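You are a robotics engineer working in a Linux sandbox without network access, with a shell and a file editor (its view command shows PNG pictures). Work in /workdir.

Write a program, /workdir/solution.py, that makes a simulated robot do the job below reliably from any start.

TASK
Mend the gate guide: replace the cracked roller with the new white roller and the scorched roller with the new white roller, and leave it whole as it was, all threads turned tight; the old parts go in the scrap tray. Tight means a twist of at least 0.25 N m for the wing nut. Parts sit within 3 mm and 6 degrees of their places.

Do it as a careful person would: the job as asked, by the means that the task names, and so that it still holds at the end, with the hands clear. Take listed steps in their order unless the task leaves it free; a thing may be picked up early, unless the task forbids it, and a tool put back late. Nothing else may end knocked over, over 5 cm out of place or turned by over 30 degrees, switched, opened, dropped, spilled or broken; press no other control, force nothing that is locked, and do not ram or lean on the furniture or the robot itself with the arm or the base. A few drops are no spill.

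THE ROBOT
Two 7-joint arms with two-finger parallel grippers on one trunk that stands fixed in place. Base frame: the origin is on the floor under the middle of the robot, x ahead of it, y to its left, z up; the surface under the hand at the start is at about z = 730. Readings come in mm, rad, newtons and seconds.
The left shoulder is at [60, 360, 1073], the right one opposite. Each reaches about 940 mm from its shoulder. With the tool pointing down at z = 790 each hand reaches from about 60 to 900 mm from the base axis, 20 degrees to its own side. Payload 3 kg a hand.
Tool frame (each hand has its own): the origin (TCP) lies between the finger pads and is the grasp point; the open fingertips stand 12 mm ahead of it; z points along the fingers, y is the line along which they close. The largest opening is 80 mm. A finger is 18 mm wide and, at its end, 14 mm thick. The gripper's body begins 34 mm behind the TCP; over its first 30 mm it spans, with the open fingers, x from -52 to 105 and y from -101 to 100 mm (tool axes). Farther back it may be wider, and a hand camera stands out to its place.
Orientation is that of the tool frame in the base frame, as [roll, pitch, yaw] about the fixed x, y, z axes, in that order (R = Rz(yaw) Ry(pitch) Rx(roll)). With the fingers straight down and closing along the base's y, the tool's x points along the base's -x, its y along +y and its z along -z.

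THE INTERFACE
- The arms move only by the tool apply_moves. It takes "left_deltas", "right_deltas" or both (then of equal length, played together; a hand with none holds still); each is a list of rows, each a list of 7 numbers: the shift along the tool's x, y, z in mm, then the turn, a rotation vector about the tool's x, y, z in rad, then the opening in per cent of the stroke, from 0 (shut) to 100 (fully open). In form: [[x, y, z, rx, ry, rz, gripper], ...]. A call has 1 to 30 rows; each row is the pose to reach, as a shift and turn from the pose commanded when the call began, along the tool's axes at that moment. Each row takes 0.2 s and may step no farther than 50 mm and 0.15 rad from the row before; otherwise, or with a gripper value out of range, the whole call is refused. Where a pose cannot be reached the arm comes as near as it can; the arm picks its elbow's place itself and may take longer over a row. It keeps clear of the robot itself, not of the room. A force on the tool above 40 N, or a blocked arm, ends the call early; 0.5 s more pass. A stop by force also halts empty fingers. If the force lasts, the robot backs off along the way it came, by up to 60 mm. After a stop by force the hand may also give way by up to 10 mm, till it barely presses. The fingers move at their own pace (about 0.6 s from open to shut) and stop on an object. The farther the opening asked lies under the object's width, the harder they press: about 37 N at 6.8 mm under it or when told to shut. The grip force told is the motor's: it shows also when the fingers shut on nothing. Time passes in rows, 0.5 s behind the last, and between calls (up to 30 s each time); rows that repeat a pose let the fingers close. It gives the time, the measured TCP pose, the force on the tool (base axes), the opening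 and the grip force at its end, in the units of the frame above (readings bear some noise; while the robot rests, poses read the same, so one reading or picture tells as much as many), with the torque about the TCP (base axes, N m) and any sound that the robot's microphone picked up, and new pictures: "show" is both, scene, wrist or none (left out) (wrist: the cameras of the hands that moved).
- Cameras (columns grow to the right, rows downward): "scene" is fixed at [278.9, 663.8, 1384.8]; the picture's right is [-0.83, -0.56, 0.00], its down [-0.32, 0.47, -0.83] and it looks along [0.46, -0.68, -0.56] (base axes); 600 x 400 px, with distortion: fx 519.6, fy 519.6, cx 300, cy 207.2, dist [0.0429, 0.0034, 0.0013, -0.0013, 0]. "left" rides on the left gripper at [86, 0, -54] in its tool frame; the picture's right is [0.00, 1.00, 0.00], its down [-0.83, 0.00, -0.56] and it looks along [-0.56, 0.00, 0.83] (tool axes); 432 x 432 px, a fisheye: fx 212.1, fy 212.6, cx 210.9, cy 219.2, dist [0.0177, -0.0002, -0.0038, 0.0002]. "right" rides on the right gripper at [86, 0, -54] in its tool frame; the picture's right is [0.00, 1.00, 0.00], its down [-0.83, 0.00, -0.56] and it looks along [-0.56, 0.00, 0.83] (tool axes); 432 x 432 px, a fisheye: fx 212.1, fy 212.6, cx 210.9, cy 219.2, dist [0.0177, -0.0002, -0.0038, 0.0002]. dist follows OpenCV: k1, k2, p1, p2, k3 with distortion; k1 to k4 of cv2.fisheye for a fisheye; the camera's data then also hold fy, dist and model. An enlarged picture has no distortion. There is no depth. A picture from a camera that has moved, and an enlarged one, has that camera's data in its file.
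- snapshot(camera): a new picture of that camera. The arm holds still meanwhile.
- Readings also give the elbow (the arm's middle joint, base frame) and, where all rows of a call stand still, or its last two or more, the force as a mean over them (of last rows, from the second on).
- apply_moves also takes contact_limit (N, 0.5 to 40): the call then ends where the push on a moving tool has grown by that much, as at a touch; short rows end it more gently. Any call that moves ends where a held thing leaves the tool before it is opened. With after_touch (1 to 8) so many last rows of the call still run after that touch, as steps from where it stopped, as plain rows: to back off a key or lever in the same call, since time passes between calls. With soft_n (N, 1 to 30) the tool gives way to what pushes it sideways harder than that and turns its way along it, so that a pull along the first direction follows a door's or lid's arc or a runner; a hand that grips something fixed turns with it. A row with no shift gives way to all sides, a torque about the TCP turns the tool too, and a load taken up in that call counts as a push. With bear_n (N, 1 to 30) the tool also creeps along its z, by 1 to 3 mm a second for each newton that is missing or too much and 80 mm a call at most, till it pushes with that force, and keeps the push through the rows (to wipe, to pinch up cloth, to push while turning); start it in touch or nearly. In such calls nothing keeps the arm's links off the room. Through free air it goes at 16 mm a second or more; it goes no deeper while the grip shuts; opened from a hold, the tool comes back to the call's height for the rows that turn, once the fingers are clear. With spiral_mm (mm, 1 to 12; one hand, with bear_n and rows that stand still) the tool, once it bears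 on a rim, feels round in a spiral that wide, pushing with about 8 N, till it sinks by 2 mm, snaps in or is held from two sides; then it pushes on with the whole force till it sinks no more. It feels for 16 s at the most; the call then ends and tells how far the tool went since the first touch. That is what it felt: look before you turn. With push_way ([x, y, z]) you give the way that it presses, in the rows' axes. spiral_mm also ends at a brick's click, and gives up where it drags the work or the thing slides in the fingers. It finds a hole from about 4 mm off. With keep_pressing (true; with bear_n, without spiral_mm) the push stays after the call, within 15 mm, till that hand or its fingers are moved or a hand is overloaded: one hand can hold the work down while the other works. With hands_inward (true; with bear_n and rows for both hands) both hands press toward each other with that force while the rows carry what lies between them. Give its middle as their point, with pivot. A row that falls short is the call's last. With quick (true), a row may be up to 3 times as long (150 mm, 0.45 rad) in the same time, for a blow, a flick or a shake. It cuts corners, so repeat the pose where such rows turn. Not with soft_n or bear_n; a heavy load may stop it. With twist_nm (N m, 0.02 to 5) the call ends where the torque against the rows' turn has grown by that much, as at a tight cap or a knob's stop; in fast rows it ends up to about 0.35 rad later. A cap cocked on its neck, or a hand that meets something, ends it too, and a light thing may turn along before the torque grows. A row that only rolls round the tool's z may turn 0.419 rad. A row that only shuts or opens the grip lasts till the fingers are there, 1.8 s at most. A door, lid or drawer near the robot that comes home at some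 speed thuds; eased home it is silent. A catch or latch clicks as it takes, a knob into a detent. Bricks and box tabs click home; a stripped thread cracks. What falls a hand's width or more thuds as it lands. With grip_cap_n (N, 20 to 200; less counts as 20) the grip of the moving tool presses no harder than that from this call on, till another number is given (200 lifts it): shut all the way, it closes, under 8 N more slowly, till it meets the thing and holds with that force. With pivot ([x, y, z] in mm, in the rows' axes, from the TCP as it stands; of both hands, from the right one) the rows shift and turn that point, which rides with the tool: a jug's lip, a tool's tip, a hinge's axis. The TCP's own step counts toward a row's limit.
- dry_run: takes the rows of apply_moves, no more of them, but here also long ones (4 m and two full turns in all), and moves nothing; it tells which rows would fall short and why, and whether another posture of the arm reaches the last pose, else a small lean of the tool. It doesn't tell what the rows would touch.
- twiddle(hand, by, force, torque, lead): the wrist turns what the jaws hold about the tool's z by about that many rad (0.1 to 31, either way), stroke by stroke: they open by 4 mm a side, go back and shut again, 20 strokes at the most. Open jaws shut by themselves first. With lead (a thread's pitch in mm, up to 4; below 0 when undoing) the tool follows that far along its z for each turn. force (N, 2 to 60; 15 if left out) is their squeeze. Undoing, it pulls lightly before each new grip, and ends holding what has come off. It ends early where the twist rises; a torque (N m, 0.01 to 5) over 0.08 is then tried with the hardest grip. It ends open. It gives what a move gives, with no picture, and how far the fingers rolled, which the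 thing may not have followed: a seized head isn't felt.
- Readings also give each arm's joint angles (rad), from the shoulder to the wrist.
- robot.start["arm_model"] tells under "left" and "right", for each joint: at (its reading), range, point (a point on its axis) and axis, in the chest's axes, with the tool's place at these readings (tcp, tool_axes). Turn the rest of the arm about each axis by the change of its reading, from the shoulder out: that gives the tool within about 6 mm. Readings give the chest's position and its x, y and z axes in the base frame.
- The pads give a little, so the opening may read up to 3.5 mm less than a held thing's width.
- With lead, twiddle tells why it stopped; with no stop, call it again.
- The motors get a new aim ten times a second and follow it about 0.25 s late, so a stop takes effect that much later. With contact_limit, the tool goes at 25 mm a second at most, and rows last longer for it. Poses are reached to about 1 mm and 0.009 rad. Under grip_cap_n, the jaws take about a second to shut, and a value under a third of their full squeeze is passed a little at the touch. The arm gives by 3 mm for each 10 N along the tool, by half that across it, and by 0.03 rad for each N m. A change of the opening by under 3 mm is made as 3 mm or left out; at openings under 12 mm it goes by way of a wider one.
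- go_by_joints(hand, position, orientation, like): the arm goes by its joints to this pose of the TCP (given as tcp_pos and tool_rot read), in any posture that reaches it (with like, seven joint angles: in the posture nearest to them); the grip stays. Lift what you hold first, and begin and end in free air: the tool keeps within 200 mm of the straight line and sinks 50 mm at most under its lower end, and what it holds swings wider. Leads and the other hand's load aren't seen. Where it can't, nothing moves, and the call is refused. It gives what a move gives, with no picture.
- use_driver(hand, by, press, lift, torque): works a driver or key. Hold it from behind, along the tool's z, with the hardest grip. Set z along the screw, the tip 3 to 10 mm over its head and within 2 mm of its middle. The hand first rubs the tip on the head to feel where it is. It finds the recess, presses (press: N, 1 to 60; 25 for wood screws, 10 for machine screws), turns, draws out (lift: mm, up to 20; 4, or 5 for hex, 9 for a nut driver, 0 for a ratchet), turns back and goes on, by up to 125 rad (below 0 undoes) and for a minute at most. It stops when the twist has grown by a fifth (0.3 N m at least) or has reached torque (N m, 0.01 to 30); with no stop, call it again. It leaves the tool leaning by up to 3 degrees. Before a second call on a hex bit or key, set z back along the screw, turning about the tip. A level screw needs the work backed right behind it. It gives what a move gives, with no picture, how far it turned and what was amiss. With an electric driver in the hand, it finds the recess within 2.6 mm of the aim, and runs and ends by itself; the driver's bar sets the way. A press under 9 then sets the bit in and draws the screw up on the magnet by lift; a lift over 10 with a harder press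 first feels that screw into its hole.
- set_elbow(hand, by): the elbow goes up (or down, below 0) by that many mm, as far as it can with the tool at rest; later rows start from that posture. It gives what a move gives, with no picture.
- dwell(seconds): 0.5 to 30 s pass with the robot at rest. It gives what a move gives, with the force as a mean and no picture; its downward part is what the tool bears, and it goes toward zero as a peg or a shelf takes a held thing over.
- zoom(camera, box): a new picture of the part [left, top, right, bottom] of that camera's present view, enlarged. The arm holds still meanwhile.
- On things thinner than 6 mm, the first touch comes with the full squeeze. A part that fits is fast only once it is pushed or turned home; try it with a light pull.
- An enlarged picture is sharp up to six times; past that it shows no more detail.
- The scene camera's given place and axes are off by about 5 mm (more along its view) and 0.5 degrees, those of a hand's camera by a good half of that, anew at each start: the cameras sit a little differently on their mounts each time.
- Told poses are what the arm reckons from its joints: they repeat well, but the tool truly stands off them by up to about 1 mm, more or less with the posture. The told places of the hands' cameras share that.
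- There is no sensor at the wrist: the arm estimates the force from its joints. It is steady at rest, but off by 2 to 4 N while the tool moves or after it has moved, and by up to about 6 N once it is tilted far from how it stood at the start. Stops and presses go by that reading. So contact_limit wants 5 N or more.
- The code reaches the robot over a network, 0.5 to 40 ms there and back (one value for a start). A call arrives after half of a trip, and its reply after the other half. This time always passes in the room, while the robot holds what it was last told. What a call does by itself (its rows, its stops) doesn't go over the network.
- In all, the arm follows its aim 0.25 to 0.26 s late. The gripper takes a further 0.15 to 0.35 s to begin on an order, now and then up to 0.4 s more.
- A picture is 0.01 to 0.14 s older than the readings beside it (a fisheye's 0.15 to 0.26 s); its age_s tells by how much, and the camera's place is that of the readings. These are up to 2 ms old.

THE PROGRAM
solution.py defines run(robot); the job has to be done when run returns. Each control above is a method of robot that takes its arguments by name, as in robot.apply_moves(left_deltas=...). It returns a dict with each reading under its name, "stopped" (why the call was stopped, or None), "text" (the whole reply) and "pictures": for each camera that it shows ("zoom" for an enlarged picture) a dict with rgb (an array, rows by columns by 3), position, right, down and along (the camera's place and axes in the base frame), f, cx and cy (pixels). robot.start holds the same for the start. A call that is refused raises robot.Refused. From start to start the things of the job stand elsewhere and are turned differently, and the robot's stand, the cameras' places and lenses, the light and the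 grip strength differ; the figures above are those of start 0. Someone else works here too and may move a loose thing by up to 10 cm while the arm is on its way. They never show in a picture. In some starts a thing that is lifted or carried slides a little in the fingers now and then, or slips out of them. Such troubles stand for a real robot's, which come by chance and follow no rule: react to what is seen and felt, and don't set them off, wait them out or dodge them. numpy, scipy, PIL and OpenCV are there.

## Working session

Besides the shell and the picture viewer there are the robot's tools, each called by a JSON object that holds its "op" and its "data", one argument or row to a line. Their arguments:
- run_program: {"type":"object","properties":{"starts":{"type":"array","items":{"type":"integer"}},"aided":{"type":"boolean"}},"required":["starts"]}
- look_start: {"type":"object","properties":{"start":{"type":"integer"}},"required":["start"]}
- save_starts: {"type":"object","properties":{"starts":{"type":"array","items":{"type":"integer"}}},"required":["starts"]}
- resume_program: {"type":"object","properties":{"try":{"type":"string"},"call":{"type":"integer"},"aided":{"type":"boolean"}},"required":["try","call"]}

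Start 0 reads:
time_s: 0.0
left_tcp_pos: [590.5, 296.8, 1130.8]
left_tool_rot: [-3.141, 0.0, 3.141]
left_wrist_force: [0.0, 0.0, 0.0]
left_moment: [0.0, 0.0, 0.0]
left_gripper_width: 80.0
left_gripper_force: 0.1
left_joint angles: [0.089, -0.079, 0.03, 2.005, 0.003, 1.215, 0.115]
left_elbow: [116.8, 353.1, 1394.1]
right_tcp_pos: [491.8, -176.7, 1130.5]
right_tool_rot: [3.142, 0.0, 3.141]
right_wrist_force: [0.0, 0.0, 0.0]
right_moment: [0.0, 0.0, 0.0]
right_gripper_width: 80.0
right_gripper_force: 0.0
right_joint angles: [0.211, -0.279, 0.173, 2.217, 0.051, 1.203, 0.36]
right_elbow: [47.9, -348.2, 1399.1]
chest position: [-0.0, 0.1, 1073.0]
chest axes: [[1.0, 0.0, 0.0], [0.0, 1.0, 0.0], [0.0, 0.0, 1.0]]
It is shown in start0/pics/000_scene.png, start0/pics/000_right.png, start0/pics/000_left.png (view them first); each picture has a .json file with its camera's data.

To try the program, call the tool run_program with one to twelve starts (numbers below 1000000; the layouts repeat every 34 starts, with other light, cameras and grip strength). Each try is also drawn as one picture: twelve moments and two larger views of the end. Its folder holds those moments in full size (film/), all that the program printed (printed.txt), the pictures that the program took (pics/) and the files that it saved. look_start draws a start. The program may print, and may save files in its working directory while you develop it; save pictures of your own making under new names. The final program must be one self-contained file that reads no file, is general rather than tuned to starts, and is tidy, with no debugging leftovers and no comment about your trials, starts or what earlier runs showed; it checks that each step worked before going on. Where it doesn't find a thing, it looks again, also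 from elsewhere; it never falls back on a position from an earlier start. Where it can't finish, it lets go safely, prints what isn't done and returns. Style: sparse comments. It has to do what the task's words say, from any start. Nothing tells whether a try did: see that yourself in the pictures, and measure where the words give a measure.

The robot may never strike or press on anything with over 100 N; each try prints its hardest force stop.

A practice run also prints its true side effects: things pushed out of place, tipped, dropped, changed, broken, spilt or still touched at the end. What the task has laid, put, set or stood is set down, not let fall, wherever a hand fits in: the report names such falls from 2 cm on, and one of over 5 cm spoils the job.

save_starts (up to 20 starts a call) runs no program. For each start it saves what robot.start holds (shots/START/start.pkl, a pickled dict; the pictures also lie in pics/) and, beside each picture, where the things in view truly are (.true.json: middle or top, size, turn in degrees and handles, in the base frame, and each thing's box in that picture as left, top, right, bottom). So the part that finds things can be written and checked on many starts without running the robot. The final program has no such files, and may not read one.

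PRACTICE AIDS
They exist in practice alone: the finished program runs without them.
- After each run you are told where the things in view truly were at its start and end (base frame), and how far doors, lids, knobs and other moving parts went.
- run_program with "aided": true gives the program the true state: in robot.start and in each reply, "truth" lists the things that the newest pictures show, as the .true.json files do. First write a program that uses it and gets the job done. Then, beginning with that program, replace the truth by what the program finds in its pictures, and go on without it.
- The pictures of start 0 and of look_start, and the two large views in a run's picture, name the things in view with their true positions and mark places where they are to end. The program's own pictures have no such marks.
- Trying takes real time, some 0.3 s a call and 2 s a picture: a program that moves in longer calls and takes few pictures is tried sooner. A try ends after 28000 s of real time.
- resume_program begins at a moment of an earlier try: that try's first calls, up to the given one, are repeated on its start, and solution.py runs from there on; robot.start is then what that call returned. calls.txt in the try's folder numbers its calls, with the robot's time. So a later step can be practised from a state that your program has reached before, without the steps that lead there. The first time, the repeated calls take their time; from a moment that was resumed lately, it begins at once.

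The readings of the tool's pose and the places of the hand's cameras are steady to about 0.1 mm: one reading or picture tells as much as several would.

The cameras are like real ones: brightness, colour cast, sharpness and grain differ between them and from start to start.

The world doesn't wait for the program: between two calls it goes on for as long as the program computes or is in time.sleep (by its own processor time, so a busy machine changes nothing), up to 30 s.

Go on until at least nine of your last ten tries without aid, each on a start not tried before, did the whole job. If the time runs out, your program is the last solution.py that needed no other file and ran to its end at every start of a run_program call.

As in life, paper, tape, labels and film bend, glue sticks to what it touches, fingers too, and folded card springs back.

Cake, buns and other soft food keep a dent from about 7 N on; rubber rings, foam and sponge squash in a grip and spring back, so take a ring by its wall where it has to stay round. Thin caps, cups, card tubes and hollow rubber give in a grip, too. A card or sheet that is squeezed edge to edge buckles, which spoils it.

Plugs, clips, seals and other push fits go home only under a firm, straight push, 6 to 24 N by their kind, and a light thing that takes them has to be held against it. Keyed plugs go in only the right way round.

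```bash
cd /workdir; ls -laR . | head -50; cat start0/pics/*.json
```

```text
.:
total 16
drwxr-xr-x  4 agent agent 4096 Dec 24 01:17 .
drwxr-xr-x 22 root  root  4096 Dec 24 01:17 ..
drwxr-xr-x  2 agent agent 4096 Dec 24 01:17 pics
drwxr-xr-x  3 agent agent 4096 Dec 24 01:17 start0

./pics:
total 8
drwxr-xr-x 2 agent agent 4096 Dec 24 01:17 .
drwxr-xr-x 4 agent agent 4096 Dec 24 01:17 ..

./start0:
total 12
drwxr-xr-x 3 agent agent 4096 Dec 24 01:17 .
drwxr-xr-x 4 agent agent 4096 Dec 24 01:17 ..
drwxr-xr-x 2 agent agent 4096 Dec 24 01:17 pics

./start0/pics:
total 896
drwxr-xr-x 2 agent agent   4096 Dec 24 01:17 .
drwxr-xr-x 3 agent agent   4096 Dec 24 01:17 ..
-rw-r--r-- 1 agent agent    269 Jan  1  1970 000_left.json
-rw-r--r-- 1 agent agent 219854 Jan  1  1970 000_left.png
-rw-r--r-- 1 agent agent    270 Jan  1  1970 000_right.json
-rw-r--r-- 1 agent agent 288401 Jan  1  1970 000_right.png
-rw-r--r-- 1 agent agent    275 Jan  1  1970 000_scene.json
-rw-r--r-- 1 agent agent 384652 Jan  1  1970 000_scene.png
{"position": [504.3, 296.7, 1185.3], "right": [0.0003, 1.0, -0.0008], "down": [0.8264, 0.0002, 0.563], "along": [0.563, -0.0008, -0.8264], "f": 212.1, "cx": 210.9, "cy": 219.2, "fy": 212.6, "dist": [0.0177, -0.0002, -0.0038, 0.0002], "model": "fisheye", "age_s": 0.247}{"position": [404.9, -177.3, 1184.2], "right": [0.0004, 1.0, -0.0004], "down": [0.8265, -0.0, 0.5629], "along": [0.5629, -0.0005, -0.8265], "f": 212.1, "cx": 210.9, "cy": 219.2, "fy": 212.6, "dist": [0.0177, -0.0002, -0.0038, 0.0002], "model": "fisheye", "age_s": 0.169}{"position": [278.9, 663.8, 1384.8], "right": [-0.8265, -0.5629, 0.0], "down": [-0.3178, 0.4667, -0.8254], "along": [0.4646, -0.6822, -0.5646], "f": 519.6, "cx": 300.0, "cy": 207.2, "fy": 519.6, "dist": [0.0429, 0.0034, 0.0013, -0.0013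, 0], "model": "radial", "age_s": 0.031}
```

View /workdir/start0/pics/000_scene.png

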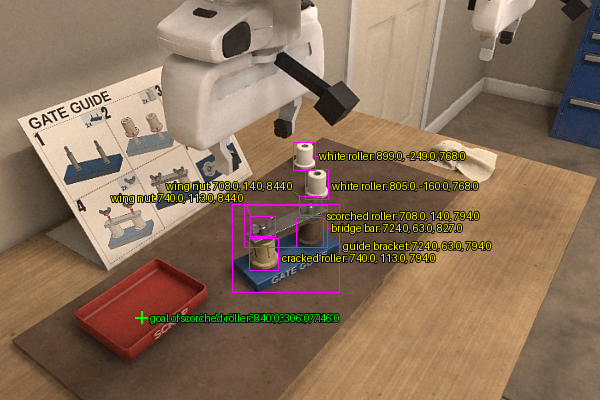

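View /workdir/start0/pics/000_right.png

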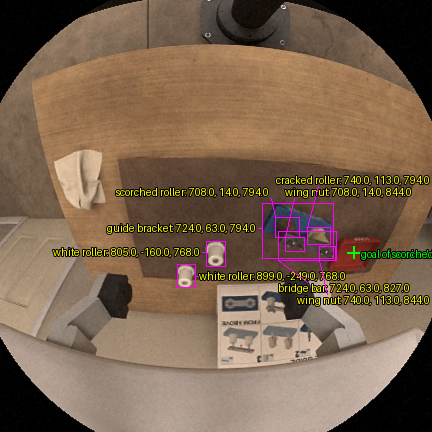

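View /workdir/start0/pics/000_left.png

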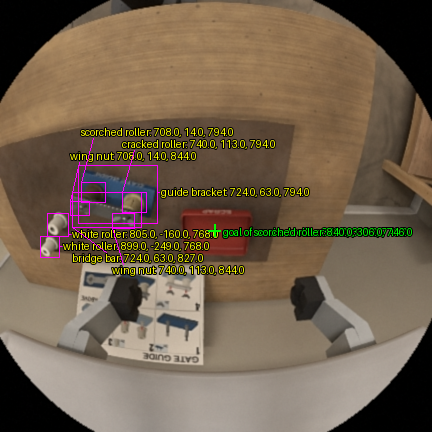

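{"op": "save_starts", "data": {
  "starts": [0,1,2,3,4,5,6,7,8,9,10,11,12,13,14,15,16,17,18,19]
}}

```text
shots/0: start.pkl, pics/000_scene.true.json, pics/000_right.true.json, pics/000_left.true.json
shots/1: start.pkl, pics/000_scene.true.json, pics/000_right.true.json, pics/000_left.true.json
shots/2: start.pkl, pics/000_scene.true.json, pics/000_right.true.json, pics/000_left.true.json
shots/3: start.pkl, pics/000_scene.true.json, pics/000_right.true.json, pics/000_left.true.json
shots/4: start.pkl, pics/000_scene.true.json, pics/000_right.true.json, pics/000_left.true.json
shots/5: start.pkl, pics/000_scene.true.json, pics/000_right.true.json, pics/000_left.true.json
shots/6: start.pkl, pics/000_scene.true.json, pics/000_right.true.json, pics/000_left.true.json
shots/7: start.pkl, pics/000_scene.true.json, pics/000_right.true.json, pics/000_left.true.json
shots/8: start.pkl, pics/000_scene.true.json, pics/000_right.true.json, pics/000_left.true.json
shots/9: start.pkl, pics/000_scene.true.json, pics/000_right.true.json, pics/000_left.true.json
shots/10: start.pkl, pics/000_scene.true.json, pics/000_right.true.json, pics/000_left.true.json
shots/11: start.pkl, pics/000_scene.true.json, pics/000_right.true.json, pics/000_left.true.json
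shots/12: start.pkl, pics/000_scene.true.json, pics/000_right.true.json, pics/000_left.true.json
shots/13: start.pkl, pics/000_scene.true.json, pics/000_right.true.json, pics/000_left.true.json
shots/14: start.pkl, pics/000_scene.true.json, pics/000_right.true.json, pics/000_left.true.json
shots/15: start.pkl, pics/000_scene.true.json, pics/000_right.true.json, pics/000_left.true.json
shots/16: start.pkl, pics/000_scene.true.json, pics/000_right.true.json, pics/000_left.true.json
shots/17: start.pkl, pics/000_scene.true.json, pics/000_right.true.json, pics/000_left.true.json
shots/18: start.pkl, pics/000_scene.true.json, pics/000_right.true.json, pics/000_left.true.json
shots/19: start.pkl, pics/000_scene.true.json, pics/000_right.true.json, pics/000_left.true.json
```

{"op": "save_starts", "data": {
  "starts": [20,21,22,23,24,25,26,27,28,29,30,31,32,33]
}}

```text
shots/20: start.pkl, pics/000_scene.true.json, pics/000_right.true.json, pics/000_left.true.json
shots/21: start.pkl, pics/000_scene.true.json, pics/000_right.true.json, pics/000_left.true.json
shots/22: start.pkl, pics/000_scene.true.json, pics/000_right.true.json, pics/000_left.true.json
shots/23: start.pkl, pics/000_scene.true.json, pics/000_right.true.json, pics/000_left.true.json
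shots/24: start.pkl, pics/000_scene.true.json, pics/000_right.true.json, pics/000_left.true.json
shots/25: start.pkl, pics/000_scene.true.json, pics/000_right.true.json, pics/000_left.true.json
shots/26: start.pkl, pics/000_scene.true.json, pics/000_right.true.json, pics/000_left.true.json
shots/27: start.pkl, pics/000_scene.true.json, pics/000_right.true.json, pics/000_left.true.json
shots/28: start.pkl, pics/000_scene.true.json, pics/000_right.true.json, pics/000_left.true.json
shots/29: start.pkl, pics/000_scene.true.json, pics/000_right.true.json, pics/000_left.true.json
shots/30: start.pkl, pics/000_scene.true.json, pics/000_right.true.json, pics/000_left.true.json
shots/31: start.pkl, pics/000_scene.true.json, pics/000_right.true.json, pics/000_left.true.json
shots/32: start.pkl, pics/000_scene.true.json, pics/000_right.true.json, pics/000_left.true.json
shots/33: start.pkl, pics/000_scene.true.json, pics/000_right.true.json, pics/000_left.true.json
```

```bash
cd /workdir; ls -R shots/0; cat shots/0/pics/000_scene.true.json; echo; python3 -c "
import pickle,pprint
d=pickle.load(open('shots/0/start.pkl','rb'))
for k,v in d.items():
    if k=='pictures':
        for c,p in v.items():
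            print(c,{a:(b if a!='rgb' else b.shape) for a,b in p.items()})
    else: print(k, v)
"; nproc; free -g; python3 --version; pip list 2>/dev/null
```

```text
shots/0:
pics
start.pkl

shots/0/pics:
000_left.json
000_left.png
000_left.true.json
000_right.json
000_right.png
000_right.true.json
000_scene.json
000_scene.png
000_scene.true.json
{"time_s": 0.0, "things": [{"name": "guide bracket", "centre": [724.0, 63.0, 794.0], "size": [190.0, 80.0, 104.0], "yaw": -108.0, "tilt": 0, "foot_top_z": [742.0, 846.0], "box": [232, 204, 339, 292]}, {"name": "white roller", "centre": [805.0, -160.0, 768.0], "size": [52.0, 52.0, 52.0], "yaw": -67.0, "tilt": 0, "foot_top_z": [742.0, 794.0], "box": [305, 169, 328, 199]}, {"name": "white roller", "centre": [899.0, -249.0, 768.0], "size": [52.0, 52.0, 52.0], "yaw": -64.0, "tilt": 0, "foot_top_z": [742.0, 794.0], "box": [293, 142, 315, 170]}, {"name": "bridge bar", "centre": [724.0, 63.0, 827.0], "size": [160.0, 32.0, 10.0], "yaw": -108.0, "tilt": 0, "foot_top_z": [822.0, 832.0], "box": [244, 205, 327, 247]}, {"name": "wing nut", "centre": [740.0, 113.0, 844.0], "size": [49.0, 22.0, 24.0], "yaw": -108.0, "tilt": 0, "foot_top_z": [832.0, 856.0], "box": [250, 216, 275, 236]}, {"name": "wing nut", "centre": [708.0, 14.0, 844.0], "size": [49.0, 22.0, 24.0], "yaw": -108.0, "tilt": 0, "foot_top_z": [832.0, 856.0], "box": [299, 196, 321, 215]}, {"name": "cracked roller", "centre": [740.0, 113.0, 794.0], "size": [52.0, 52.0, 52.0], "yaw": -108.0, "tilt": 0, "foot_top_z": [768.0, 820.0], "box": [249, 238, 278, 270]}, {"name": "scorched roller", "centre": [708.0, 14.0, 794.0], "size": [52.0, 52.0, 52.0], "yaw": -108.0, "tilt": 0, "foot_top_z": [768.0, 820.0], "box": [296, 217, 323, 247]}, {"name": "scrap tray", "top": [840.0, 306.0, 746.0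], "size": [160.0, 120.0], "yaw": -91.0}]}
stopped None
text time_s: 0.0
left_tcp_pos: [590.5, 296.8, 1130.8]
left_tool_rot: [-3.141, 0.0, 3.141]
left_wrist_force: [0.0, 0.0, 0.0]
left_moment: [0.0, 0.0, 0.0]
left_gripper_width: 80.0
left_gripper_force: 0.1
left_joint angles: [0.089, -0.079, 0.03, 2.005, 0.003, 1.215, 0.115]
left_elbow: [116.8, 353.1, 1394.1]
right_tcp_pos: [491.8, -176.7, 1130.5]
right_tool_rot: [3.142, 0.0, 3.141]
right_wrist_force: [0.0, 0.0, 0.0]
right_moment: [0.0, 0.0, 0.0]
right_gripper_width: 80.0
right_gripper_force: 0.0
right_joint angles: [0.211, -0.279, 0.173, 2.217, 0.051, 1.203, 0.36]
right_elbow: [47.9, -348.2, 1399.1]
chest position: [-0.0, 0.1, 1073.0]
chest axes: [[1.0, 0.0, 0.0], [0.0, 1.0, 0.0], [0.0, 0.0, 1.0]]
time_s 0.0
left_tcp_pos [590.5, 296.8, 1130.8]
left_tool_rot [-3.141, 0.0, 3.141]
left_wrist_force [0.0, 0.0, 0.0]
left_moment [0.0, 0.0, 0.0]
left_gripper_width 80.0
left_gripper_force 0.1
left_joint angles [0.089, -0.079, 0.03, 2.005, 0.003, 1.215, 0.115]
left_elbow [116.8, 353.1, 1394.1]
right_tcp_pos [491.8, -176.7, 1130.5]
right_tool_rot [3.142, 0.0, 3.141]
right_wrist_force [0.0, 0.0, 0.0]
right_moment [0.0, 0.0, 0.0]
right_gripper_width 80.0
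right_gripper_force 0.0
right_joint angles [0.211, -0.279, 0.173, 2.217, 0.051, 1.203, 0.36]
right_elbow [47.9, -348.2, 1399.1]
chest position [-0.0, 0.1, 1073.0]
chest axes [[1.0, 0.0, 0.0], [0.0, 1.0, 0.0], [0.0, 0.0, 1.0]]
scene {'position': array([ 278.9,  663.8, 1384.8]), 'right': array([-0.8265, -0.5629,  0.    ]), 'down': array([-0.3178,  0.4667, -0.8254]), 'along': array([ 0.4646, -0.6822, -0.5646]), 'f': 519.6, 'cx': 300.0, 'cy': 207.2, 'fy': 519.6, 'dist': array([ 0.0429,  0.0034,  0.0013, -0.0013,  0.    ]), 'model': 'radial', 'age_s': 0.031, 'rgb': (400, 600, 3)}
right {'position': array([ 404.9, -177.3, 1184.2]), 'right': array([ 4.e-04,  1.e+00, -4.e-04]), 'down': array([ 0.8265, -0.    ,  0.5629]), 'along': array([ 5.629e-01, -5.000e-04, -8.265e-01]), 'f': 212.1, 'cx': 210.9, 'cy': 219.2, 'fy': 212.6, 'dist': array([ 0.0177, -0.0002, -0.0038,  0.0002]), 'model': 'fisheye', 'age_s': 0.169, 'rgb': (432, 432, 3)}
left {'position': array([ 504.3,  296.7, 1185.3]), 'right': array([ 3.e-04,  1.e+00, -8.e-04]), 'down': array([8.264e-01, 2.000e-04, 5.630e-01]), 'along': array([ 5.630e-01, -8.000e-04, -8.264e-01]), 'f': 212.1, 'cx': 210.9, 'cy': 219.2, 'fy': 212.6, 'dist': array([ 0.0177, -0.0002, -0.0038,  0.0002]), 'model': 'fisheye', 'age_s': 0.247, 'rgb': (432, 432, 3)}
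arm_model {'left': {'at': [0.08866, -0.07802, 0.02897, 2.00469, 0.00279, 1.21492, 0.11606], 'range': [[-2.86234, 2.86234], [-1.72788, 1.72788], [-2.86234, 2.86234], [0.10472, 3.03687], [-2.86234, 2.86234], [-0.57596, 3.12414], [-3.64774, 2.07694]], 'point': [[60.0, 360.0, 0.0], [60.0, 360.0, 0.0], [35.5, 362.2, 315.0], [117.1, 352.5, 321.5], [503.1, 307.1, 265.0], [503.1, 307.1, 265.0], [590.6, 296.8, 158.0]], 'axis': [[0.0, 0.0, -1.0], [0.0885, 0.9961, 0.0], [0.0777, -0.0069, -0.997], [0.1172, 0.9931, 0.0023], [-0.931, 0.1091, 0.3484], [0.1162, 0.9932, -0.0004], [0.0, 0.0004, 1.0]], 'slides': [False, False, False, False, False, False, False], 'tcp': [590.6, 296.8, 58.0], 'tool_axes': [[-1.0, 0.0004, 0.0], [0.0004, 1.0, -0.0004], [0.0, -0.0004, -1.0]]}, 'right': {'at': [0.21153, -0.28013, 0.17349, 2.21604, 0.05131, 1.20236, 0.36006], 'range': [[-2.86234, 2.86234], [-1.72788, 1.72788], [-2.86234, 2.86234], [0.10472, 3.03687], [-2.86234, 2.86234], [-0.57596, 3.12414], [-3.64774, 2.07694]], 'point': [[60.0, -360.0, 0.0], [60.0, -360.0, 0.0], [-25.4, -378.3, 303.7], [48.0, -348.0, 326.1], [409.5, -207.5, 264.6], [409.5, -207.5, 264.6], [491.8, -176.5, 157.5]], 'axis': [[0.0, 0.0, 1.0], [-0.21, 0.9777, 0.0], [-0.2703, -0.0581, 0.961], [-0.369, 0.9282, -0.0477], [0.873, 0.3286, -0.3605], [-0.3522, 0.9359, 0.0001], [-0.0004, 0.0, -1.0]], 'slides': [False, False, False, False, False, False, False], 'tcp': [491.8, -176.5, 57.5], 'tool_axes': [[-1.0, 0.0002, 0.0004], [0.0002, 1.0, 0.0], [-0.0004, 0.0, -1.0]]}}
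2
               total        used        free      shared  buff/cache   available
Mem:               3           0           3           0           0           3
Swap:              0           0           0
Python 3.13.15
```

```bash
cd /workdir; mkdir -p view; python3 -c "
from PIL import Image
for k in range(3):
    im=Image.new('RGB',(1800,1600))
    for i in range(12):
        s=k*12+i
        if s>33: break
        im.paste(Image.open(f'shots/{s}/pics/000_scene.png'),((i%3)*600,(i//3)*400))
    im.save(f'view/scenes{k}.png')
"
```

```text
(no output)
```

View /workdir/view/scenes0.png

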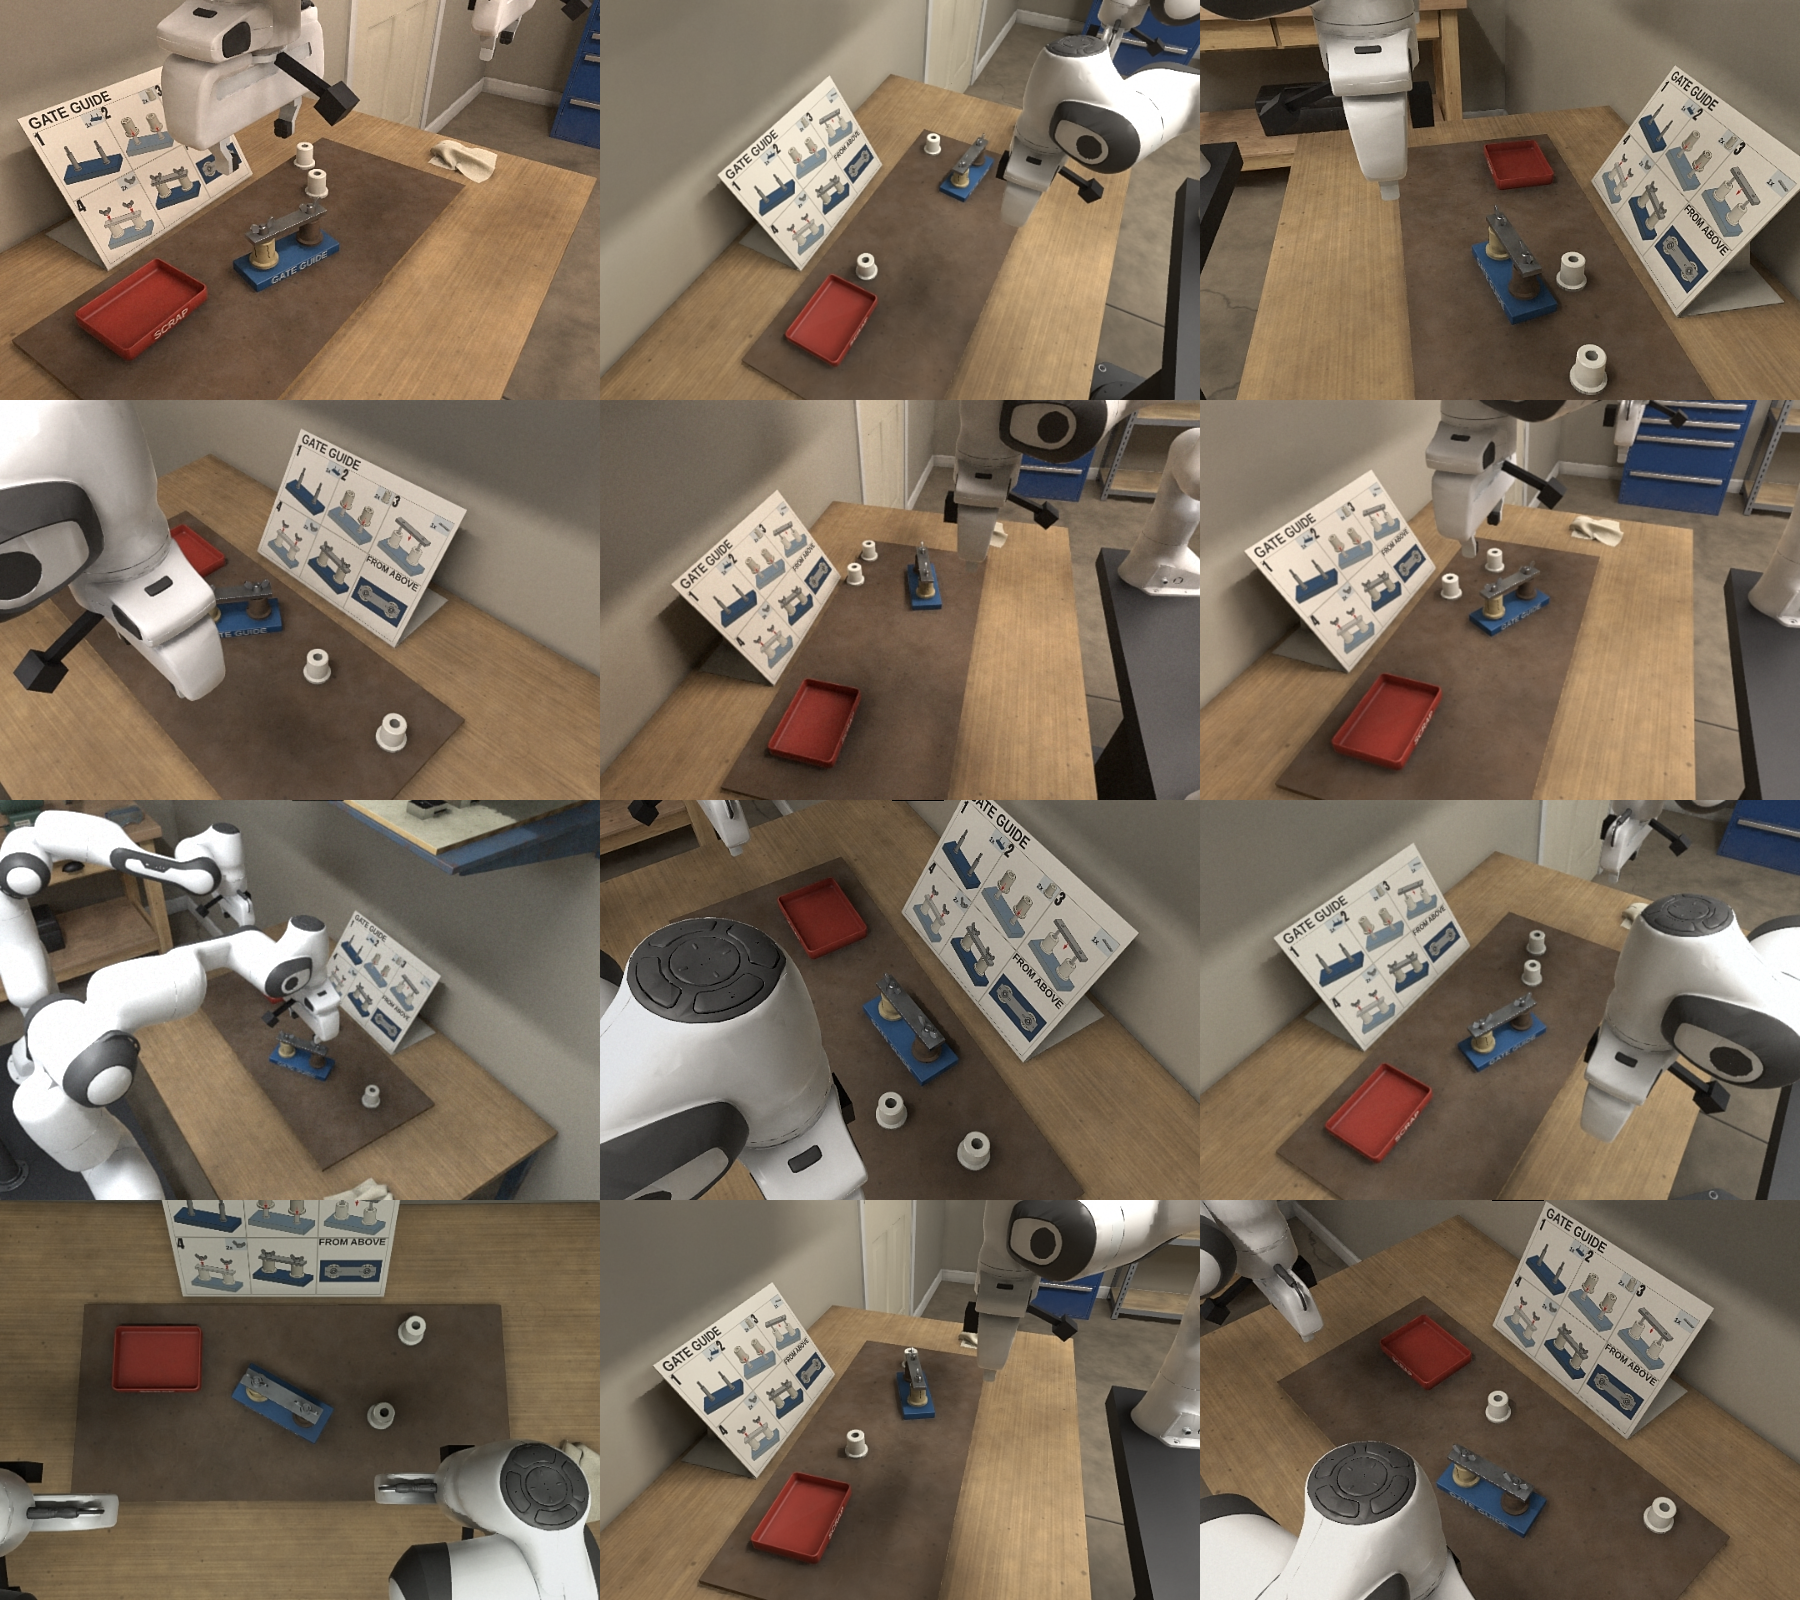

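```bash
cd /workdir; cat > truth.py <<'E'
import json,pickle
def things(s):
    out=[]
    for c in ('scene','left','right'):
        for t in json.load(open(f'shots/{s}/pics/000_{c}.true.json'))['things']:
            p=t.get('centre',t.get('top'))
            if not any(o['name']==t['name'] and o.get('centre',o.get('top'))==p for o in out): out.append(t)
    return out
def start(s): return pickle.load(open(f'shots/{s}/start.pkl','rb'))
E
python3 -c "
from truth import *
import collections
sz=collections.defaultdict(set)
for s in range(34):
    T=things(s)
    print(s,' | '.join(f\"{t['name'].split()[0][:5]} {','.join(str(int(v)) for v in t.get('centre',t.get('top')))} {int(t['yaw'])}\" for t in sorted(T,key=lambda t:t['name']) if t['name'] not in ('bridge bar','wing nut','scorched roller')))
    for t in T: sz[t['name']].add(tuple(t['size']))
print(dict(sz))
"; python3 -c "
import cv2,scipy,numpy,PIL;print(cv2.__version__,scipy.__version__,numpy.__version__)
import importlib
for m in ['torch','sklearn','mujoco','matplotlib','numba','skimage']:
    try: importlib.import_module(m);print(m,'ok')
    except Exception as e: print(m,'no')
"; which gcc g++ cc
```

```text
0 crack 740,113,794 -108 | guide 724,63,794 -108 | scrap 840,306,746 -91 | white 805,-160,768 -67 | white 899,-249,768 -64
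4.12.0 1.16.1 2.3.5
torch no
sklearn no
mujoco ok
matplotlib no
numba no
skimage noTraceback (most recent call last):
  File "<string>", line 7, in <module>
    print(s,' | '.join(f"{t['name'].split()[0][:5]} {','.join(str(int(v)) for v in t.get('centre',t.get('top')))} {int(t['yaw'])}" for t in sorted(T,key=lambda t:t['name']) if t['name'] not in ('bridge bar','wing nut','scorched roller')))
            ~~~~~~~~~~^^^^^^^^^^^^^^^^^^^^^^^^^^^^^^^^^^^^^^^^^^^^^^^^^^^^^^^^^^^^^^^^^^^^^^^^^^^^^^^^^^^^^^^^^^^^^^^^^^^^^^^^^^^^^^^^^^^^^^^^^^^^^^^^^^^^^^^^^^^^^^^^^^^^^^^^^^^^^^^^^^^^^^^^^^^^^^^^^^^^^^^^^^^^^^^^^^^^^^^^^^^^^^^^^^^^^^^
  File "<string>", line 7, in <genexpr>
    print(s,' | '.join(f"{t['name'].split()[0][:5]} {','.join(str(int(v)) for v in t.get('centre',t.get('top')))} {int(t['yaw'])}" for t in sorted(T,key=lambda t:t['name']) if t['name'] not in ('bridge bar','wing nut','scorched roller')))
                                                                                                                       ~^^^^^^^
KeyError: 'yaw'
which: no gcc in (/usr/local/sbin:/usr/local/bin:/usr/sbin:/usr/bin:/sbin:/bin)
which: no g++ in (/usr/local/sbin:/usr/local/bin:/usr/sbin:/usr/bin:/sbin:/bin)
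which: no cc in (/usr/local/sbin:/usr/local/bin:/usr/sbin:/usr/bin:/sbin:/bin)
```

```bash
cd /workdir; python3 -c "
from truth import *
import collections
sz=collections.defaultdict(set)
for s in range(34):
    T=things(s); d=start(s)
    print(s,' | '.join(f\"{t['name'].split()[0][:5]} {','.join(str(int(v)) for v in t.get('centre',t.get('top')))} {int(t.get('yaw',999))}\" for t in sorted(T,key=lambda t:t['name']) if t['name'] not in ('bridge bar','wing nut','scorched roller','cracked roller')), [int(t.get('yaw',999)) for t in T if t['name']=='wing nut'],[int(v) for v in d['left_tcp_pos']],[int(v) for v in d['right_tcp_pos']])
    for t in T: sz[t['name']].add(tuple(t['size']))
print(dict(sz))
print(things(1))
"
```

```text
0 guide 724,63,794 -108 | scrap 840,306,746 -91 | white 805,-160,768 -67 | white 899,-249,768 -64 [-108, -108] [590, 296, 1130] [491, -176, 1130]
1 brown 749,79,736 -92 | cloth 602,-511,741 999 | guide 731,-208,794 -97 | scrap 837,346,746 -92 | white 835,205,768 79 | white 869,-271,768 -169 [-97, -97] [550, 122, 1063] [503, -374, 1069]Traceback (most recent call last):
  File "<string>", line 8, in <module>
    for t in T: sz[t['name']].add(tuple(t['size']))
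                                        ~^^^^^^^^
KeyError: 'size'
```

```bash
cd /workdir; python3 -c "
from truth import *
import collections
sz=collections.defaultdict(set)
for s in range(34):
    T=things(s); d=start(s)
    print(s,'|'.join(f\"{t['name'].split()[0][:5]} {','.join(str(int(v)) for v in t.get('centre',t.get('top')))} {int(t.get('yaw',999)) if t['name'][:5] not in ('white','cloth') else ''}\" for t in sorted(T,key=lambda t:t['name']) if t['name'] not in ('bridge bar','wing nut','scorched roller','cracked roller')), [int(t.get('yaw',999)) for t in T if t['name']=='wing nut'],[int(v) for v in d['left_tcp_pos']],[int(v) for v in d['right_tcp_pos']])
    for t in T: sz[t['name']].add(tuple(t.get('size',())))
print(dict(sz))
print(things(1)[-3:])
"
```

```text
0 guide 724,63,794 -108|scrap 840,306,746 -91|white 805,-160,768 |white 899,-249,768  [-108, -108] [590, 296, 1130] [491, -176, 1130]
1 brown 749,79,736 -92|cloth 602,-511,741 |guide 731,-208,794 -97|scrap 837,346,746 -92|white 835,205,768 |white 869,-271,768  [-97, -97] [550, 122, 1063] [503, -374, 1069]
2 guide 728,-158,794 -80|scrap 830,208,746 -90|scrap 830,208,756 -90|white 829,-183,768 |white 788,-377,768  [-80, -80] [616, 138, 1132] [552, -301, 1081]
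3 brown 741,-90,736 -92|guide 788,-59,794 -37|scrap 831,177,746 -92|white 813,-271,768 |white 802,-455,768  [-37, -37] [516, 109, 1070] [506, -316, 1121]
4 brown 712,72,736 -90|cloth 552,-511,741 |guide 677,-145,794 -72|scrap 792,342,746 -90|white 878,-131,768 |white 876,-259,768  [-72, -72] [531, 192, 1116] [557, -389, 1139]
5 brown 701,-10,736 -89|guide 673,-118,794 -120|scrap 779,261,746 -89|scrap 779,261,756 -89|white 836,-138,768 |white 772,-290,768  [-120, -120] [623, 175, 1117] [480, -315, 1087]
6 brown 713,10,736 -90|guide 670,-81,794 -58|scrap 793,280,746 -90|scrap 793,280,756 -90|white 827,-15,768 |white 759,-313,768  [-58, -58] [611, 199, 1129] [546, -279, 1139]
7 brown 690,-5,736 -92|guide 788,-68,794 -87|scrap 780,261,746 -92|scrap 780,261,756 -92|white 684,-181,768 |white 762,-306,768  [-87, -87] [642, 240, 1054] [525, -300, 1117]
8 guide 731,87,794 -113|scrap 839,367,746 -90|white 769,-116,768 |white 815,-224,768  [-113, -113] [436, 273, 1046] [624, -197, 1072]
9 brown 711,-61,736 -90|guide 702,-39,794 -120|scrap 791,209,746 -90|white 677,-234,768 |white 850,-301,768  [-120, -120] [508, 233, 1128] [530, -265, 1059]
10 brown 707,-103,736 -89|cloth 552,-661,741 |guide 682,-276,794 -67|scrap 782,168,746 -89|white 755,-34,768 |white 733,-421,768  [-67, -67] [484, 0, 1066] [501, -405, 1054]
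11 brown 789,64,736 -87|cloth 652,-461,741 |guide 743,-23,794 -73|scrap 855,338,746 -87|scrap 855,338,756 -87|white 874,112,768 |white 940,-253,768  [-73, -73] [606, 296, 1045] [498, -203, 1051]
12 guide 835,172,794 -93|scrap 843,380,746 -90|scrap 843,380,756 -90|white 727,148,768 |white 781,-202,768  [-93, -93] [542, 422, 1057] [405, -62, 1081]
13 cloth 602,-511,741 |guide 699,-67,794 -129|scrap 843,330,746 -90|white 873,123,768 |white 906,-184,768  [-129, -129] [497, 236, 1074] [522, -304, 1080]
14 guide 652,-54,794 -108|scrap 780,205,746 -85|scrap 780,205,756 -85|white 885,-164,768 |white 824,-333,768  [-108, -108] [566, 213, 1096] [515, -303, 1083]
15 brown 675,24,736 -84|cloth 552,-511,741 |guide 627,-92,794 -50|scrap 729,300,746 -84|scrap 729,300,756 -84|white 624,88,768 |white 724,-295,768  [-50, -50] [593, 147, 1105] [455, -258, 1045]
16 brown 748,-21,736 -91|guide 674,9,794 -114|scrap 832,248,746 -91|scrap 832,248,756 -91|white 791,-61,768 |white 790,-316,768  [-114, -114] [592, 194, 1084] [614, -332, 1119]
17 brown 758,28,736 -89|guide 757,-169,794 -78|scrap 835,299,746 -89|scrap 835,299,756 -89|white 853,25,768 |white 917,-269,768  [-78, -78] [668, 172, 1051] [561, -316, 1141]
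18 guide 676,-13,794 -35|scrap 793,330,746 -90|scrap 793,330,756 -90|white 862,12,768 |white 787,-198,768  [-35, -35] [563, 299, 1098] [556, -212, 1088]
19 guide 674,-11,794 -58|scrap 787,271,746 -91|scrap 787,271,756 -91|white 863,-182,768 |white 775,-229,768  [-58, -58] [600, 330, 1099] [632, -284, 1133]
20 guide 671,24,794 -43|scrap 793,230,746 -90|white 738,-132,768 |white 773,-340,768  [-43, -43] [494, 258, 1097] [455, -242, 1044]
21 brown 706,59,736 -89|cloth 552,-511,741 |guide 789,88,794 -80|scrap 783,330,746 -89|white 678,-83,768 |white 846,-223,768  [-80, -80] [529, 358, 1123] [642, -240, 1057]
22 brown 744,-67,736 -91|guide 743,-29,794 -79|scrap 829,202,746 -91|white 907,-160,768 |white 760,-314,768  [-79, -79] [488, 196, 1137] [528, -212, 1085]
23 brown 742,62,736 -90|cloth 602,-511,741 |guide 680,21,794 -84|scrap 823,331,746 -90|scrap 823,331,756 -90|white 799,-65,768 |white 760,-227,768  [-84, -84] [571, 242, 1034] [567, -234, 1054]
24 guide 753,1,794 -120|scrap 789,255,746 -90|scrap 789,255,756 -90|white 689,-176,768 |white 715,-326,768  [-120, -120] [552, 239, 1089] [522, -212, 1139]
25 guide 677,97,794 -123|scrap 788,410,746 -92|white 810,36,768 |white 832,-187,768  [-123, -123] [485, 346, 1130] [599, -197, 1106]
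26 brown 705,-44,736 -90|guide 687,-31,794 -70|scrap 786,226,746 -90|white 813,-132,768 |white 742,-372,768  [-70, -70] [515, 240, 1110] [522, -244, 1066]
27 brown 679,152,736 -90|guide 684,-20,794 -99|scrap 760,422,746 -90|scrap 760,422,756 -90|white 799,178,768 |white 821,-111,768  [-99, -99] [622, 306, 1074] [551, -208, 1138]
28 brown 776,-38,736 -88|guide 722,-186,794 -60|scrap 844,235,746 -88|scrap 844,235,756 -88|white 888,-188,768 |white 863,-392,768  [-60, -60] [665, 154, 1118] [503, -298, 1070]
29 brown 684,-85,736 -87|guide 715,-291,794 -87|scrap 749,188,746 -87|scrap 749,188,756 -87|white 682,-154,768 |white 788,-434,768  [-87, -87] [625, 117, 1072] [465, -426, 1134]
30 brown 679,4,736 -95|guide 626,83,794 -52|scrap 781,266,746 -95|scrap 781,266,756 -95|white 777,21,768 |white 778,-354,768  [-52, -52] [478, 221, 1044] [571, -228, 1111]
31 brown 732,47,736 -86|cloth 602,-511,741 |guide 751,-252,794 -79|scrap 794,322,746 -86|scrap 794,322,756 -86|white 862,33,768 |white 888,-187,768  [-79, -79] [591, 137, 1040] [485, -368, 1119]
32 brown 706,3,736 -89|guide 683,-3,794 -138|scrap 782,274,746 -89|scrap 782,274,756 -89|white 837,-116,768 |white 885,-315,768  [-138, -138] [595, 225, 1118] [498, -160, 1066]
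33 brown 713,-40,736 -90|guide 674,-144,794 -68|scrap 793,230,746 -90|scrap 793,230,756 -90|white 685,11,768 |white 822,-370,768  [-68, -68] [505, 154, 1039] [462, -274, 1059]
{'guide bracket': {(190.0, 80.0, 104.0)}, 'white roller': {(52.0, 52.0, 52.0)}, 'bridge bar': {(160.0, 32.0, 10.0)}, 'wing nut': {(49.0, 22.0, 24.0)}, 'cracked roller': {(52.0, 52.0, 52.0)}, 'scorched roller': {(52.0, 52.0, 52.0)}, 'scrap tray': {(160.0, 120.0), (170.0, 130.0, 28.0)}, 'cloth': {()}, 'brown job board': {(860.0, 400.0, 12.0)}}
[{'name': 'scrap tray', 'top': [837.0, 346.0, 746.0], 'size': [160.0, 120.0], 'yaw': -92.0}, {'name': 'cloth', 'centre': [602.0, -511.0, 741.0], 'corners': [[533.0, -586.0, 733.0], [643.0, -576.0, 736.0], [663.0, -452.0, 731.0], [526.0, -430.0, 731.0]], 'top_z': 769.0, 'own_corners': [[629.0, -551.0, 731.0], [663.0, -452.0, 731.0], [526.0, -430.0, 731.0], [537.0, -571.0, 733.0]], 'lies_open': 0.54}, {'name': 'brown job board', 'centre': [749.0, 79.0, 736.0], 'size': [860.0, 400.0, 12.0], 'yaw': -92.0, 'tilt': 0, 'foot_top_z': [730.0, 742.0], 'box': [140, 128, 421, 418]}]
```

```bash
cd /workdir; mkdir -p dev; cat > dev/lib0.py <<'E'
import numpy as np, pickle, json
from scipy.spatial.transform import Rotation as Rot

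def down(yaw=0.0, tilt=0.0):
    """fingers down; yaw = heading of the tool's -x; tilt leans the fingertips toward that heading"""
    base = np.diag([-1.0, 1.0, -1.0])
    return Rot.from_euler('z', yaw).as_matrix() @ Rot.from_euler('y', -tilt).as_matrix() @ base

class Bot:
    def __init__(s, robot):
        s.r = robot; s.last = robot.start; s.grip = {}; s.n = 0; s.shots = []
        for h in ('left', 'right'):
            s.grip[h] = min(100, s.last[h + '_gripper_width'] / 0.8) if s.last[h + '_gripper_force'] < 5 else 0
    def pose(s, h):
        return np.array(s.last[h + '_tcp_pos'], float), Rot.from_euler('xyz', s.last[h + '_tool_rot']).as_matrix()
    def take(s, rep, h=None, tag=''):
        s.last = {**s.last, **rep}
        if h:
            print(tag, 't', rep['time_s'], rep[h + '_tcp_pos'], rep[h + '_tool_rot'], 'F', rep[h + '_wrist_force'], 'M', rep[h + '_moment'], 'w', rep[h + '_gripper_width'], rep[h + '_gripper_force'], 'STOP', rep['stopped'])
        return rep
    def move(s, h, p=None, R=None, grip=None, step=40, turn=0.13, hold=0, tag='', **kw):
        p0, R0 = s.pose(h)
        p = p0 if p is None else np.array(p, float); R = R0 if R is None else R
        if grip is not None: s.grip[h] = grip / 0.8
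        while True:
            p0, R0 = s.pose(h)
            d = R0.T @ (p - p0); rv = Rot.from_matrix(R0.T @ R).as_rotvec()
            n = int(max(1, np.ceil(np.linalg.norm(d) / step), np.ceil(np.linalg.norm(rv) / turn)))
            rows = [[*map(float, d * k / n), *map(float, rv * k / n), float(s.grip[h])] for k in range(1, n + 1)]
            rows += [rows[-1]] * hold
            rep = s.take(s.r.apply_moves(**{h + '_deltas': rows[:30]}, **kw), h, tag)
            if n <= 30 or rep['stopped']: return rep
    def keep(s, name, pic, rep):
        s.shots.append(dict(name=name, pic=pic, rep={k: v for k, v in rep.items() if k != 'pictures'}, last={k: v for k, v in s.last.items() if k != 'pictures'}))
        pickle.dump(s.shots, open('shots.pkl', 'wb'))
        return pic
    def snap(s, cam, name=''):
        rep = s.r.snapshot(camera=cam)
        return s.keep(name, rep['pictures'][cam], rep)
    def zoom(s, cam, box, name=''):
        rep = s.r.zoom(camera=cam, box=[int(v) for v in box])
        return s.keep(name, rep['pictures']['zoom'], rep)
    def pix(s, h, P):
        p, R = s.pose(h)
        q = R.T @ (np.array(P) - p) - [86, 0, -54]
        c = np.array([[0, 1, 0], [-.8264, 0, -.563], [-.563, 0, .8264]]) @ q
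        th = np.arctan2(np.hypot(c[0], c[1]), c[2])
        return np.array([211, 219]) + 212 * th * c[:2] / max(np.hypot(c[0], c[1]), 1e-9)
    def zoomat(s, h, P, half, name=''):
        u = s.pix(h, P)
        return s.zoom(h, [u[0] - half, u[1] - half, u[0] + half, u[1] + half], name)

def find(truth, name):
    out = []
    for t in truth:
        if t['name'] == name and not any(o.get('centre') == t.get('centre') for o in out): out.append(t)
    return out
E
cat > dev/e1.py <<'E'
def run(robot):
    b = Bot(robot)
    print(robot.start['truth'])
    rep = robot.zoom(camera='scene', box=[10, 60, 260, 280]); print(rep['text'], rep.keys(), {k: v for k, v in rep['pictures']['zoom'].items() if k != 'rgb'}, rep['pictures']['zoom']['rgb'].shape)
    rep = robot.zoom(camera='scene', box=[225, 185, 345, 295])
    rep = robot.zoom(camera='left', box=[70, 250, 215, 375]); print(rep['text'], {k: v for k, v in rep['pictures']['zoom'].items() if k != 'rgb'}, rep['pictures']['zoom']['rgb'].shape)
    g = np.array([724, 63, 830.])
    rep = b.move('left', [724, 63, 920], down(np.radians(-18)), show='wrist'); print(rep['text']); print(rep.keys())
    b.zoomat('left', g, 110)
    b.move('left', [740, 113, 880], down(np.radians(-18)), show='wrist')
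    b.zoomat('left', [740, 113, 844], 60)
    b.move('left', [660, 85, 830], down(np.radians(-18), 0.6), show='wrist')
    b.zoomat('left', [724, 63, 810], 120)
    p, R = b.pose('right')
    for tgt, tilt in (([805, -160, 780], 0), ([899, -249, 780], 0), ([899, -249, 780], 0.3)):
        d = R.T @ (np.array(tgt) - p); rv = Rot.from_matrix(R.T @ down(0.15, tilt)).as_rotvec()
        rep = robot.dry_run(right_deltas=[[*map(float, d), *map(float, rv), 100]]); print(rep)
    b.move('right', [805, -160, 830], down(0.2), show='wrist')
    b.zoomat('right', [805, -160, 770], 60)
E
cat dev/lib0.py dev/e1.py > solution.py
```

```text
(no output)
```

{"op": "run_program", "data": {
  "starts": [0],
  "aided": true
}}

```text
start 0: the program ran to its end; ended at 8 s after 14 calls; force stops 0; side effects: none; picture: runs/003_start0/film.png
truly, at the start (base frame, mm): guide bracket middle [724.0, 63.0, 794.0], turned -108.0 degrees; white roller middle [805.0, -160.0, 768.0], turned -67.0 degrees; white roller middle [899.0, -249.0, 768.0], turned -64.0 degrees; bridge bar middle [724.0, 63.0, 827.0], turned -108.0 degrees; wing nut middle [740.0, 113.0, 844.0], turned -108.0 degrees; wing nut middle [708.0, 14.0, 844.0], turned -108.0 degrees; cracked roller middle [740.0, 113.0, 794.0], turned -108.0 degrees; scorched roller middle [708.0, 14.0, 794.0], turned -108.0 degrees; scrap tray top [840.0, 306.0, 746.0], turned -91.0 degrees
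truly, at the end (base frame, mm): guide bracket middle [724.0, 63.0, 794.0], turned -108.0 degrees; white roller middle [805.0, -160.0, 768.0], turned -67.0 degrees; white roller middle [899.0, -249.0, 768.0], turned -64.0 degrees; bridge bar middle [724.0, 63.0, 827.0], turned -108.0 degrees; wing nut middle [740.0, 113.0, 844.0], turned -108.0 degrees; wing nut middle [708.0, 14.0, 844.0], turned -108.0 degrees; cracked roller middle [740.0, 113.0, 794.0], turned -108.0 degrees; scorched roller middle [708.0, 14.0, 794.0], turned -108.0 degrees; scrap tray top [840.0, 306.0, 746.0], turned -91.0 degrees; brown job board middle [753.0, 38.0, 736.0], turned -91.0 degrees; scrap tray middle [840.0, 306.0, 756.0], turned -91.0 degrees; leaflet middle [1078.0, 60.0, 863.0], turned -90.0 degrees; cloth middle [602.0, -511.0, 741.0], its own corners [[629.0, -551.0, 731.0], [663.0, -452.0, 731.0], [526.0, -430.0, 731.0], [537.0, -571.0, 733.0]], 54% lying open
'size': [52.0, 52.0, 52.0], 'yaw': -108.0, 'tilt': 0, 'foot_top_z': [768.0, 820.0]}, {'name': 'scrap tray', 'top': [840.0, 306.0, 746.0], 'size': [160.0, 120.0], 'yaw': -91.0}, {'name': 'brown job board', 'centre': [753.0, 38.0, 736.0], 'size': [860.0, 400.0, 12.0], 'yaw': -91.0, 'tilt': 0, 'foot_top_z': [730.0, 742.0]}, {'name': 'scrap tray', 'centre': [840.0, 306.0, 756.0], 'size': [170.0, 130.0, 28.0], 'yaw': -91.0, 'tilt': 0, 'foot_top_z': [742.0, 770.0]}, {'name': 'leaflet', 'centre': [1078.0, 60.0, 863.0], 'size': [420.0, 193.0, 265.0], 'yaw': -90.0, 'tilt': 0, 'foot_top_z': [730.0, 995.0]}], 'pictures': {}}
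{'stopped': None, 'text': 'every row is in reach', 'every row is in reach': '', 'truth': [{'name': 'guide bracket', 'centre': [724.0, 63.0, 794.0], 'size': [190.0, 80.0, 104.0], 'yaw': -108.0, 'tilt': 0, 'foot_top_z': [742.0, 846.0]}, {'name': 'white roller', 'centre': [805.0, -160.0, 768.0], 'size': [52.0, 52.0, 52.0], 'yaw': -67.0, 'tilt': 0, 'foot_top_z': [742.0, 794.0]}, {'name': 'white roller', 'centre': [899.0, -249.0, 768.0], 'size': [52.0, 52.0, 52.0], 'yaw': -64.0, 'tilt': 0, 'foot_top_z': [742.0, 794.0]}, {'name': 'bridge bar', 'centre': [724.0, 63.0, 827.0], 'size': [160.0, 32.0, 10.0], 'yaw': -108.0, 'tilt': 0, 'foot_top_z': [822.0, 832.0]}, {'name': 'wing nut', 'centre': [740.0, 113.0, 844.0], 'size': [49.0, 22.0, 24.0], 'yaw': -108.0, 'tilt': 0, 'foot_top_z': [832.0, 856.0]}, {'name': 'wing nut', 'centre': [708.0, 14.0, 844.0], 'size': [49.0, 22.0, 24.0], 'yaw': -108.0, 'tilt': 0, 'foot_top_z': [832.0, 856.0]}, {'name': 'cracked roller', 'centre': [740.0, 113.0, 794.0], 'size': [52.0, 52.0, 52.0], 'yaw': -108.0, 'tilt': 0, 'foot_top_z': [768.0, 820.0]}, {'name': 'scorched roller', 'centre': [708.0, 14.0, 794.0], 'size': [52.0, 52.0, 52.0], 'yaw': -108.0, 'tilt': 0, 'foot_top_z': [768.0, 820.0]}, {'name': 'scrap tray', 'top': [840.0, 306.0, 746.0], 'size': [160.0, 120.0], 'yaw': -91.0}, {'name': 'brown job board', 'centre': [753.0, 38.0, 736.0], 'size': [860.0, 400.0, 12.0], 'yaw': -91.0, 'tilt': 0, 'foot_top_z': [730.0, 742.0]}, {'name': 'scrap tray', 'centre': [840.0, 306.0, 756.0], 'size': [170.0, 130.0, 28.0], 'yaw': -91.0, 'tilt': 0, 'foot_top_z': [742.0, 770.0]}, {'name': 'leaflet', 'centre': [1078.0, 60.0, 863.0], 'size': [420.0, 193.0, 265.0], 'yaw': -90.0, 'tilt': 0, 'foot_top_z': [730.0, 995.0]}], 'pictures': {}}
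 t 7.9 [804.4, -159.9, 830.1] [-3.14, 0.0, -2.939] F [0.3, 0.3, 1.5] M [0.02, 0.05, -0.13] w 80.0 0.0 STOP None
```

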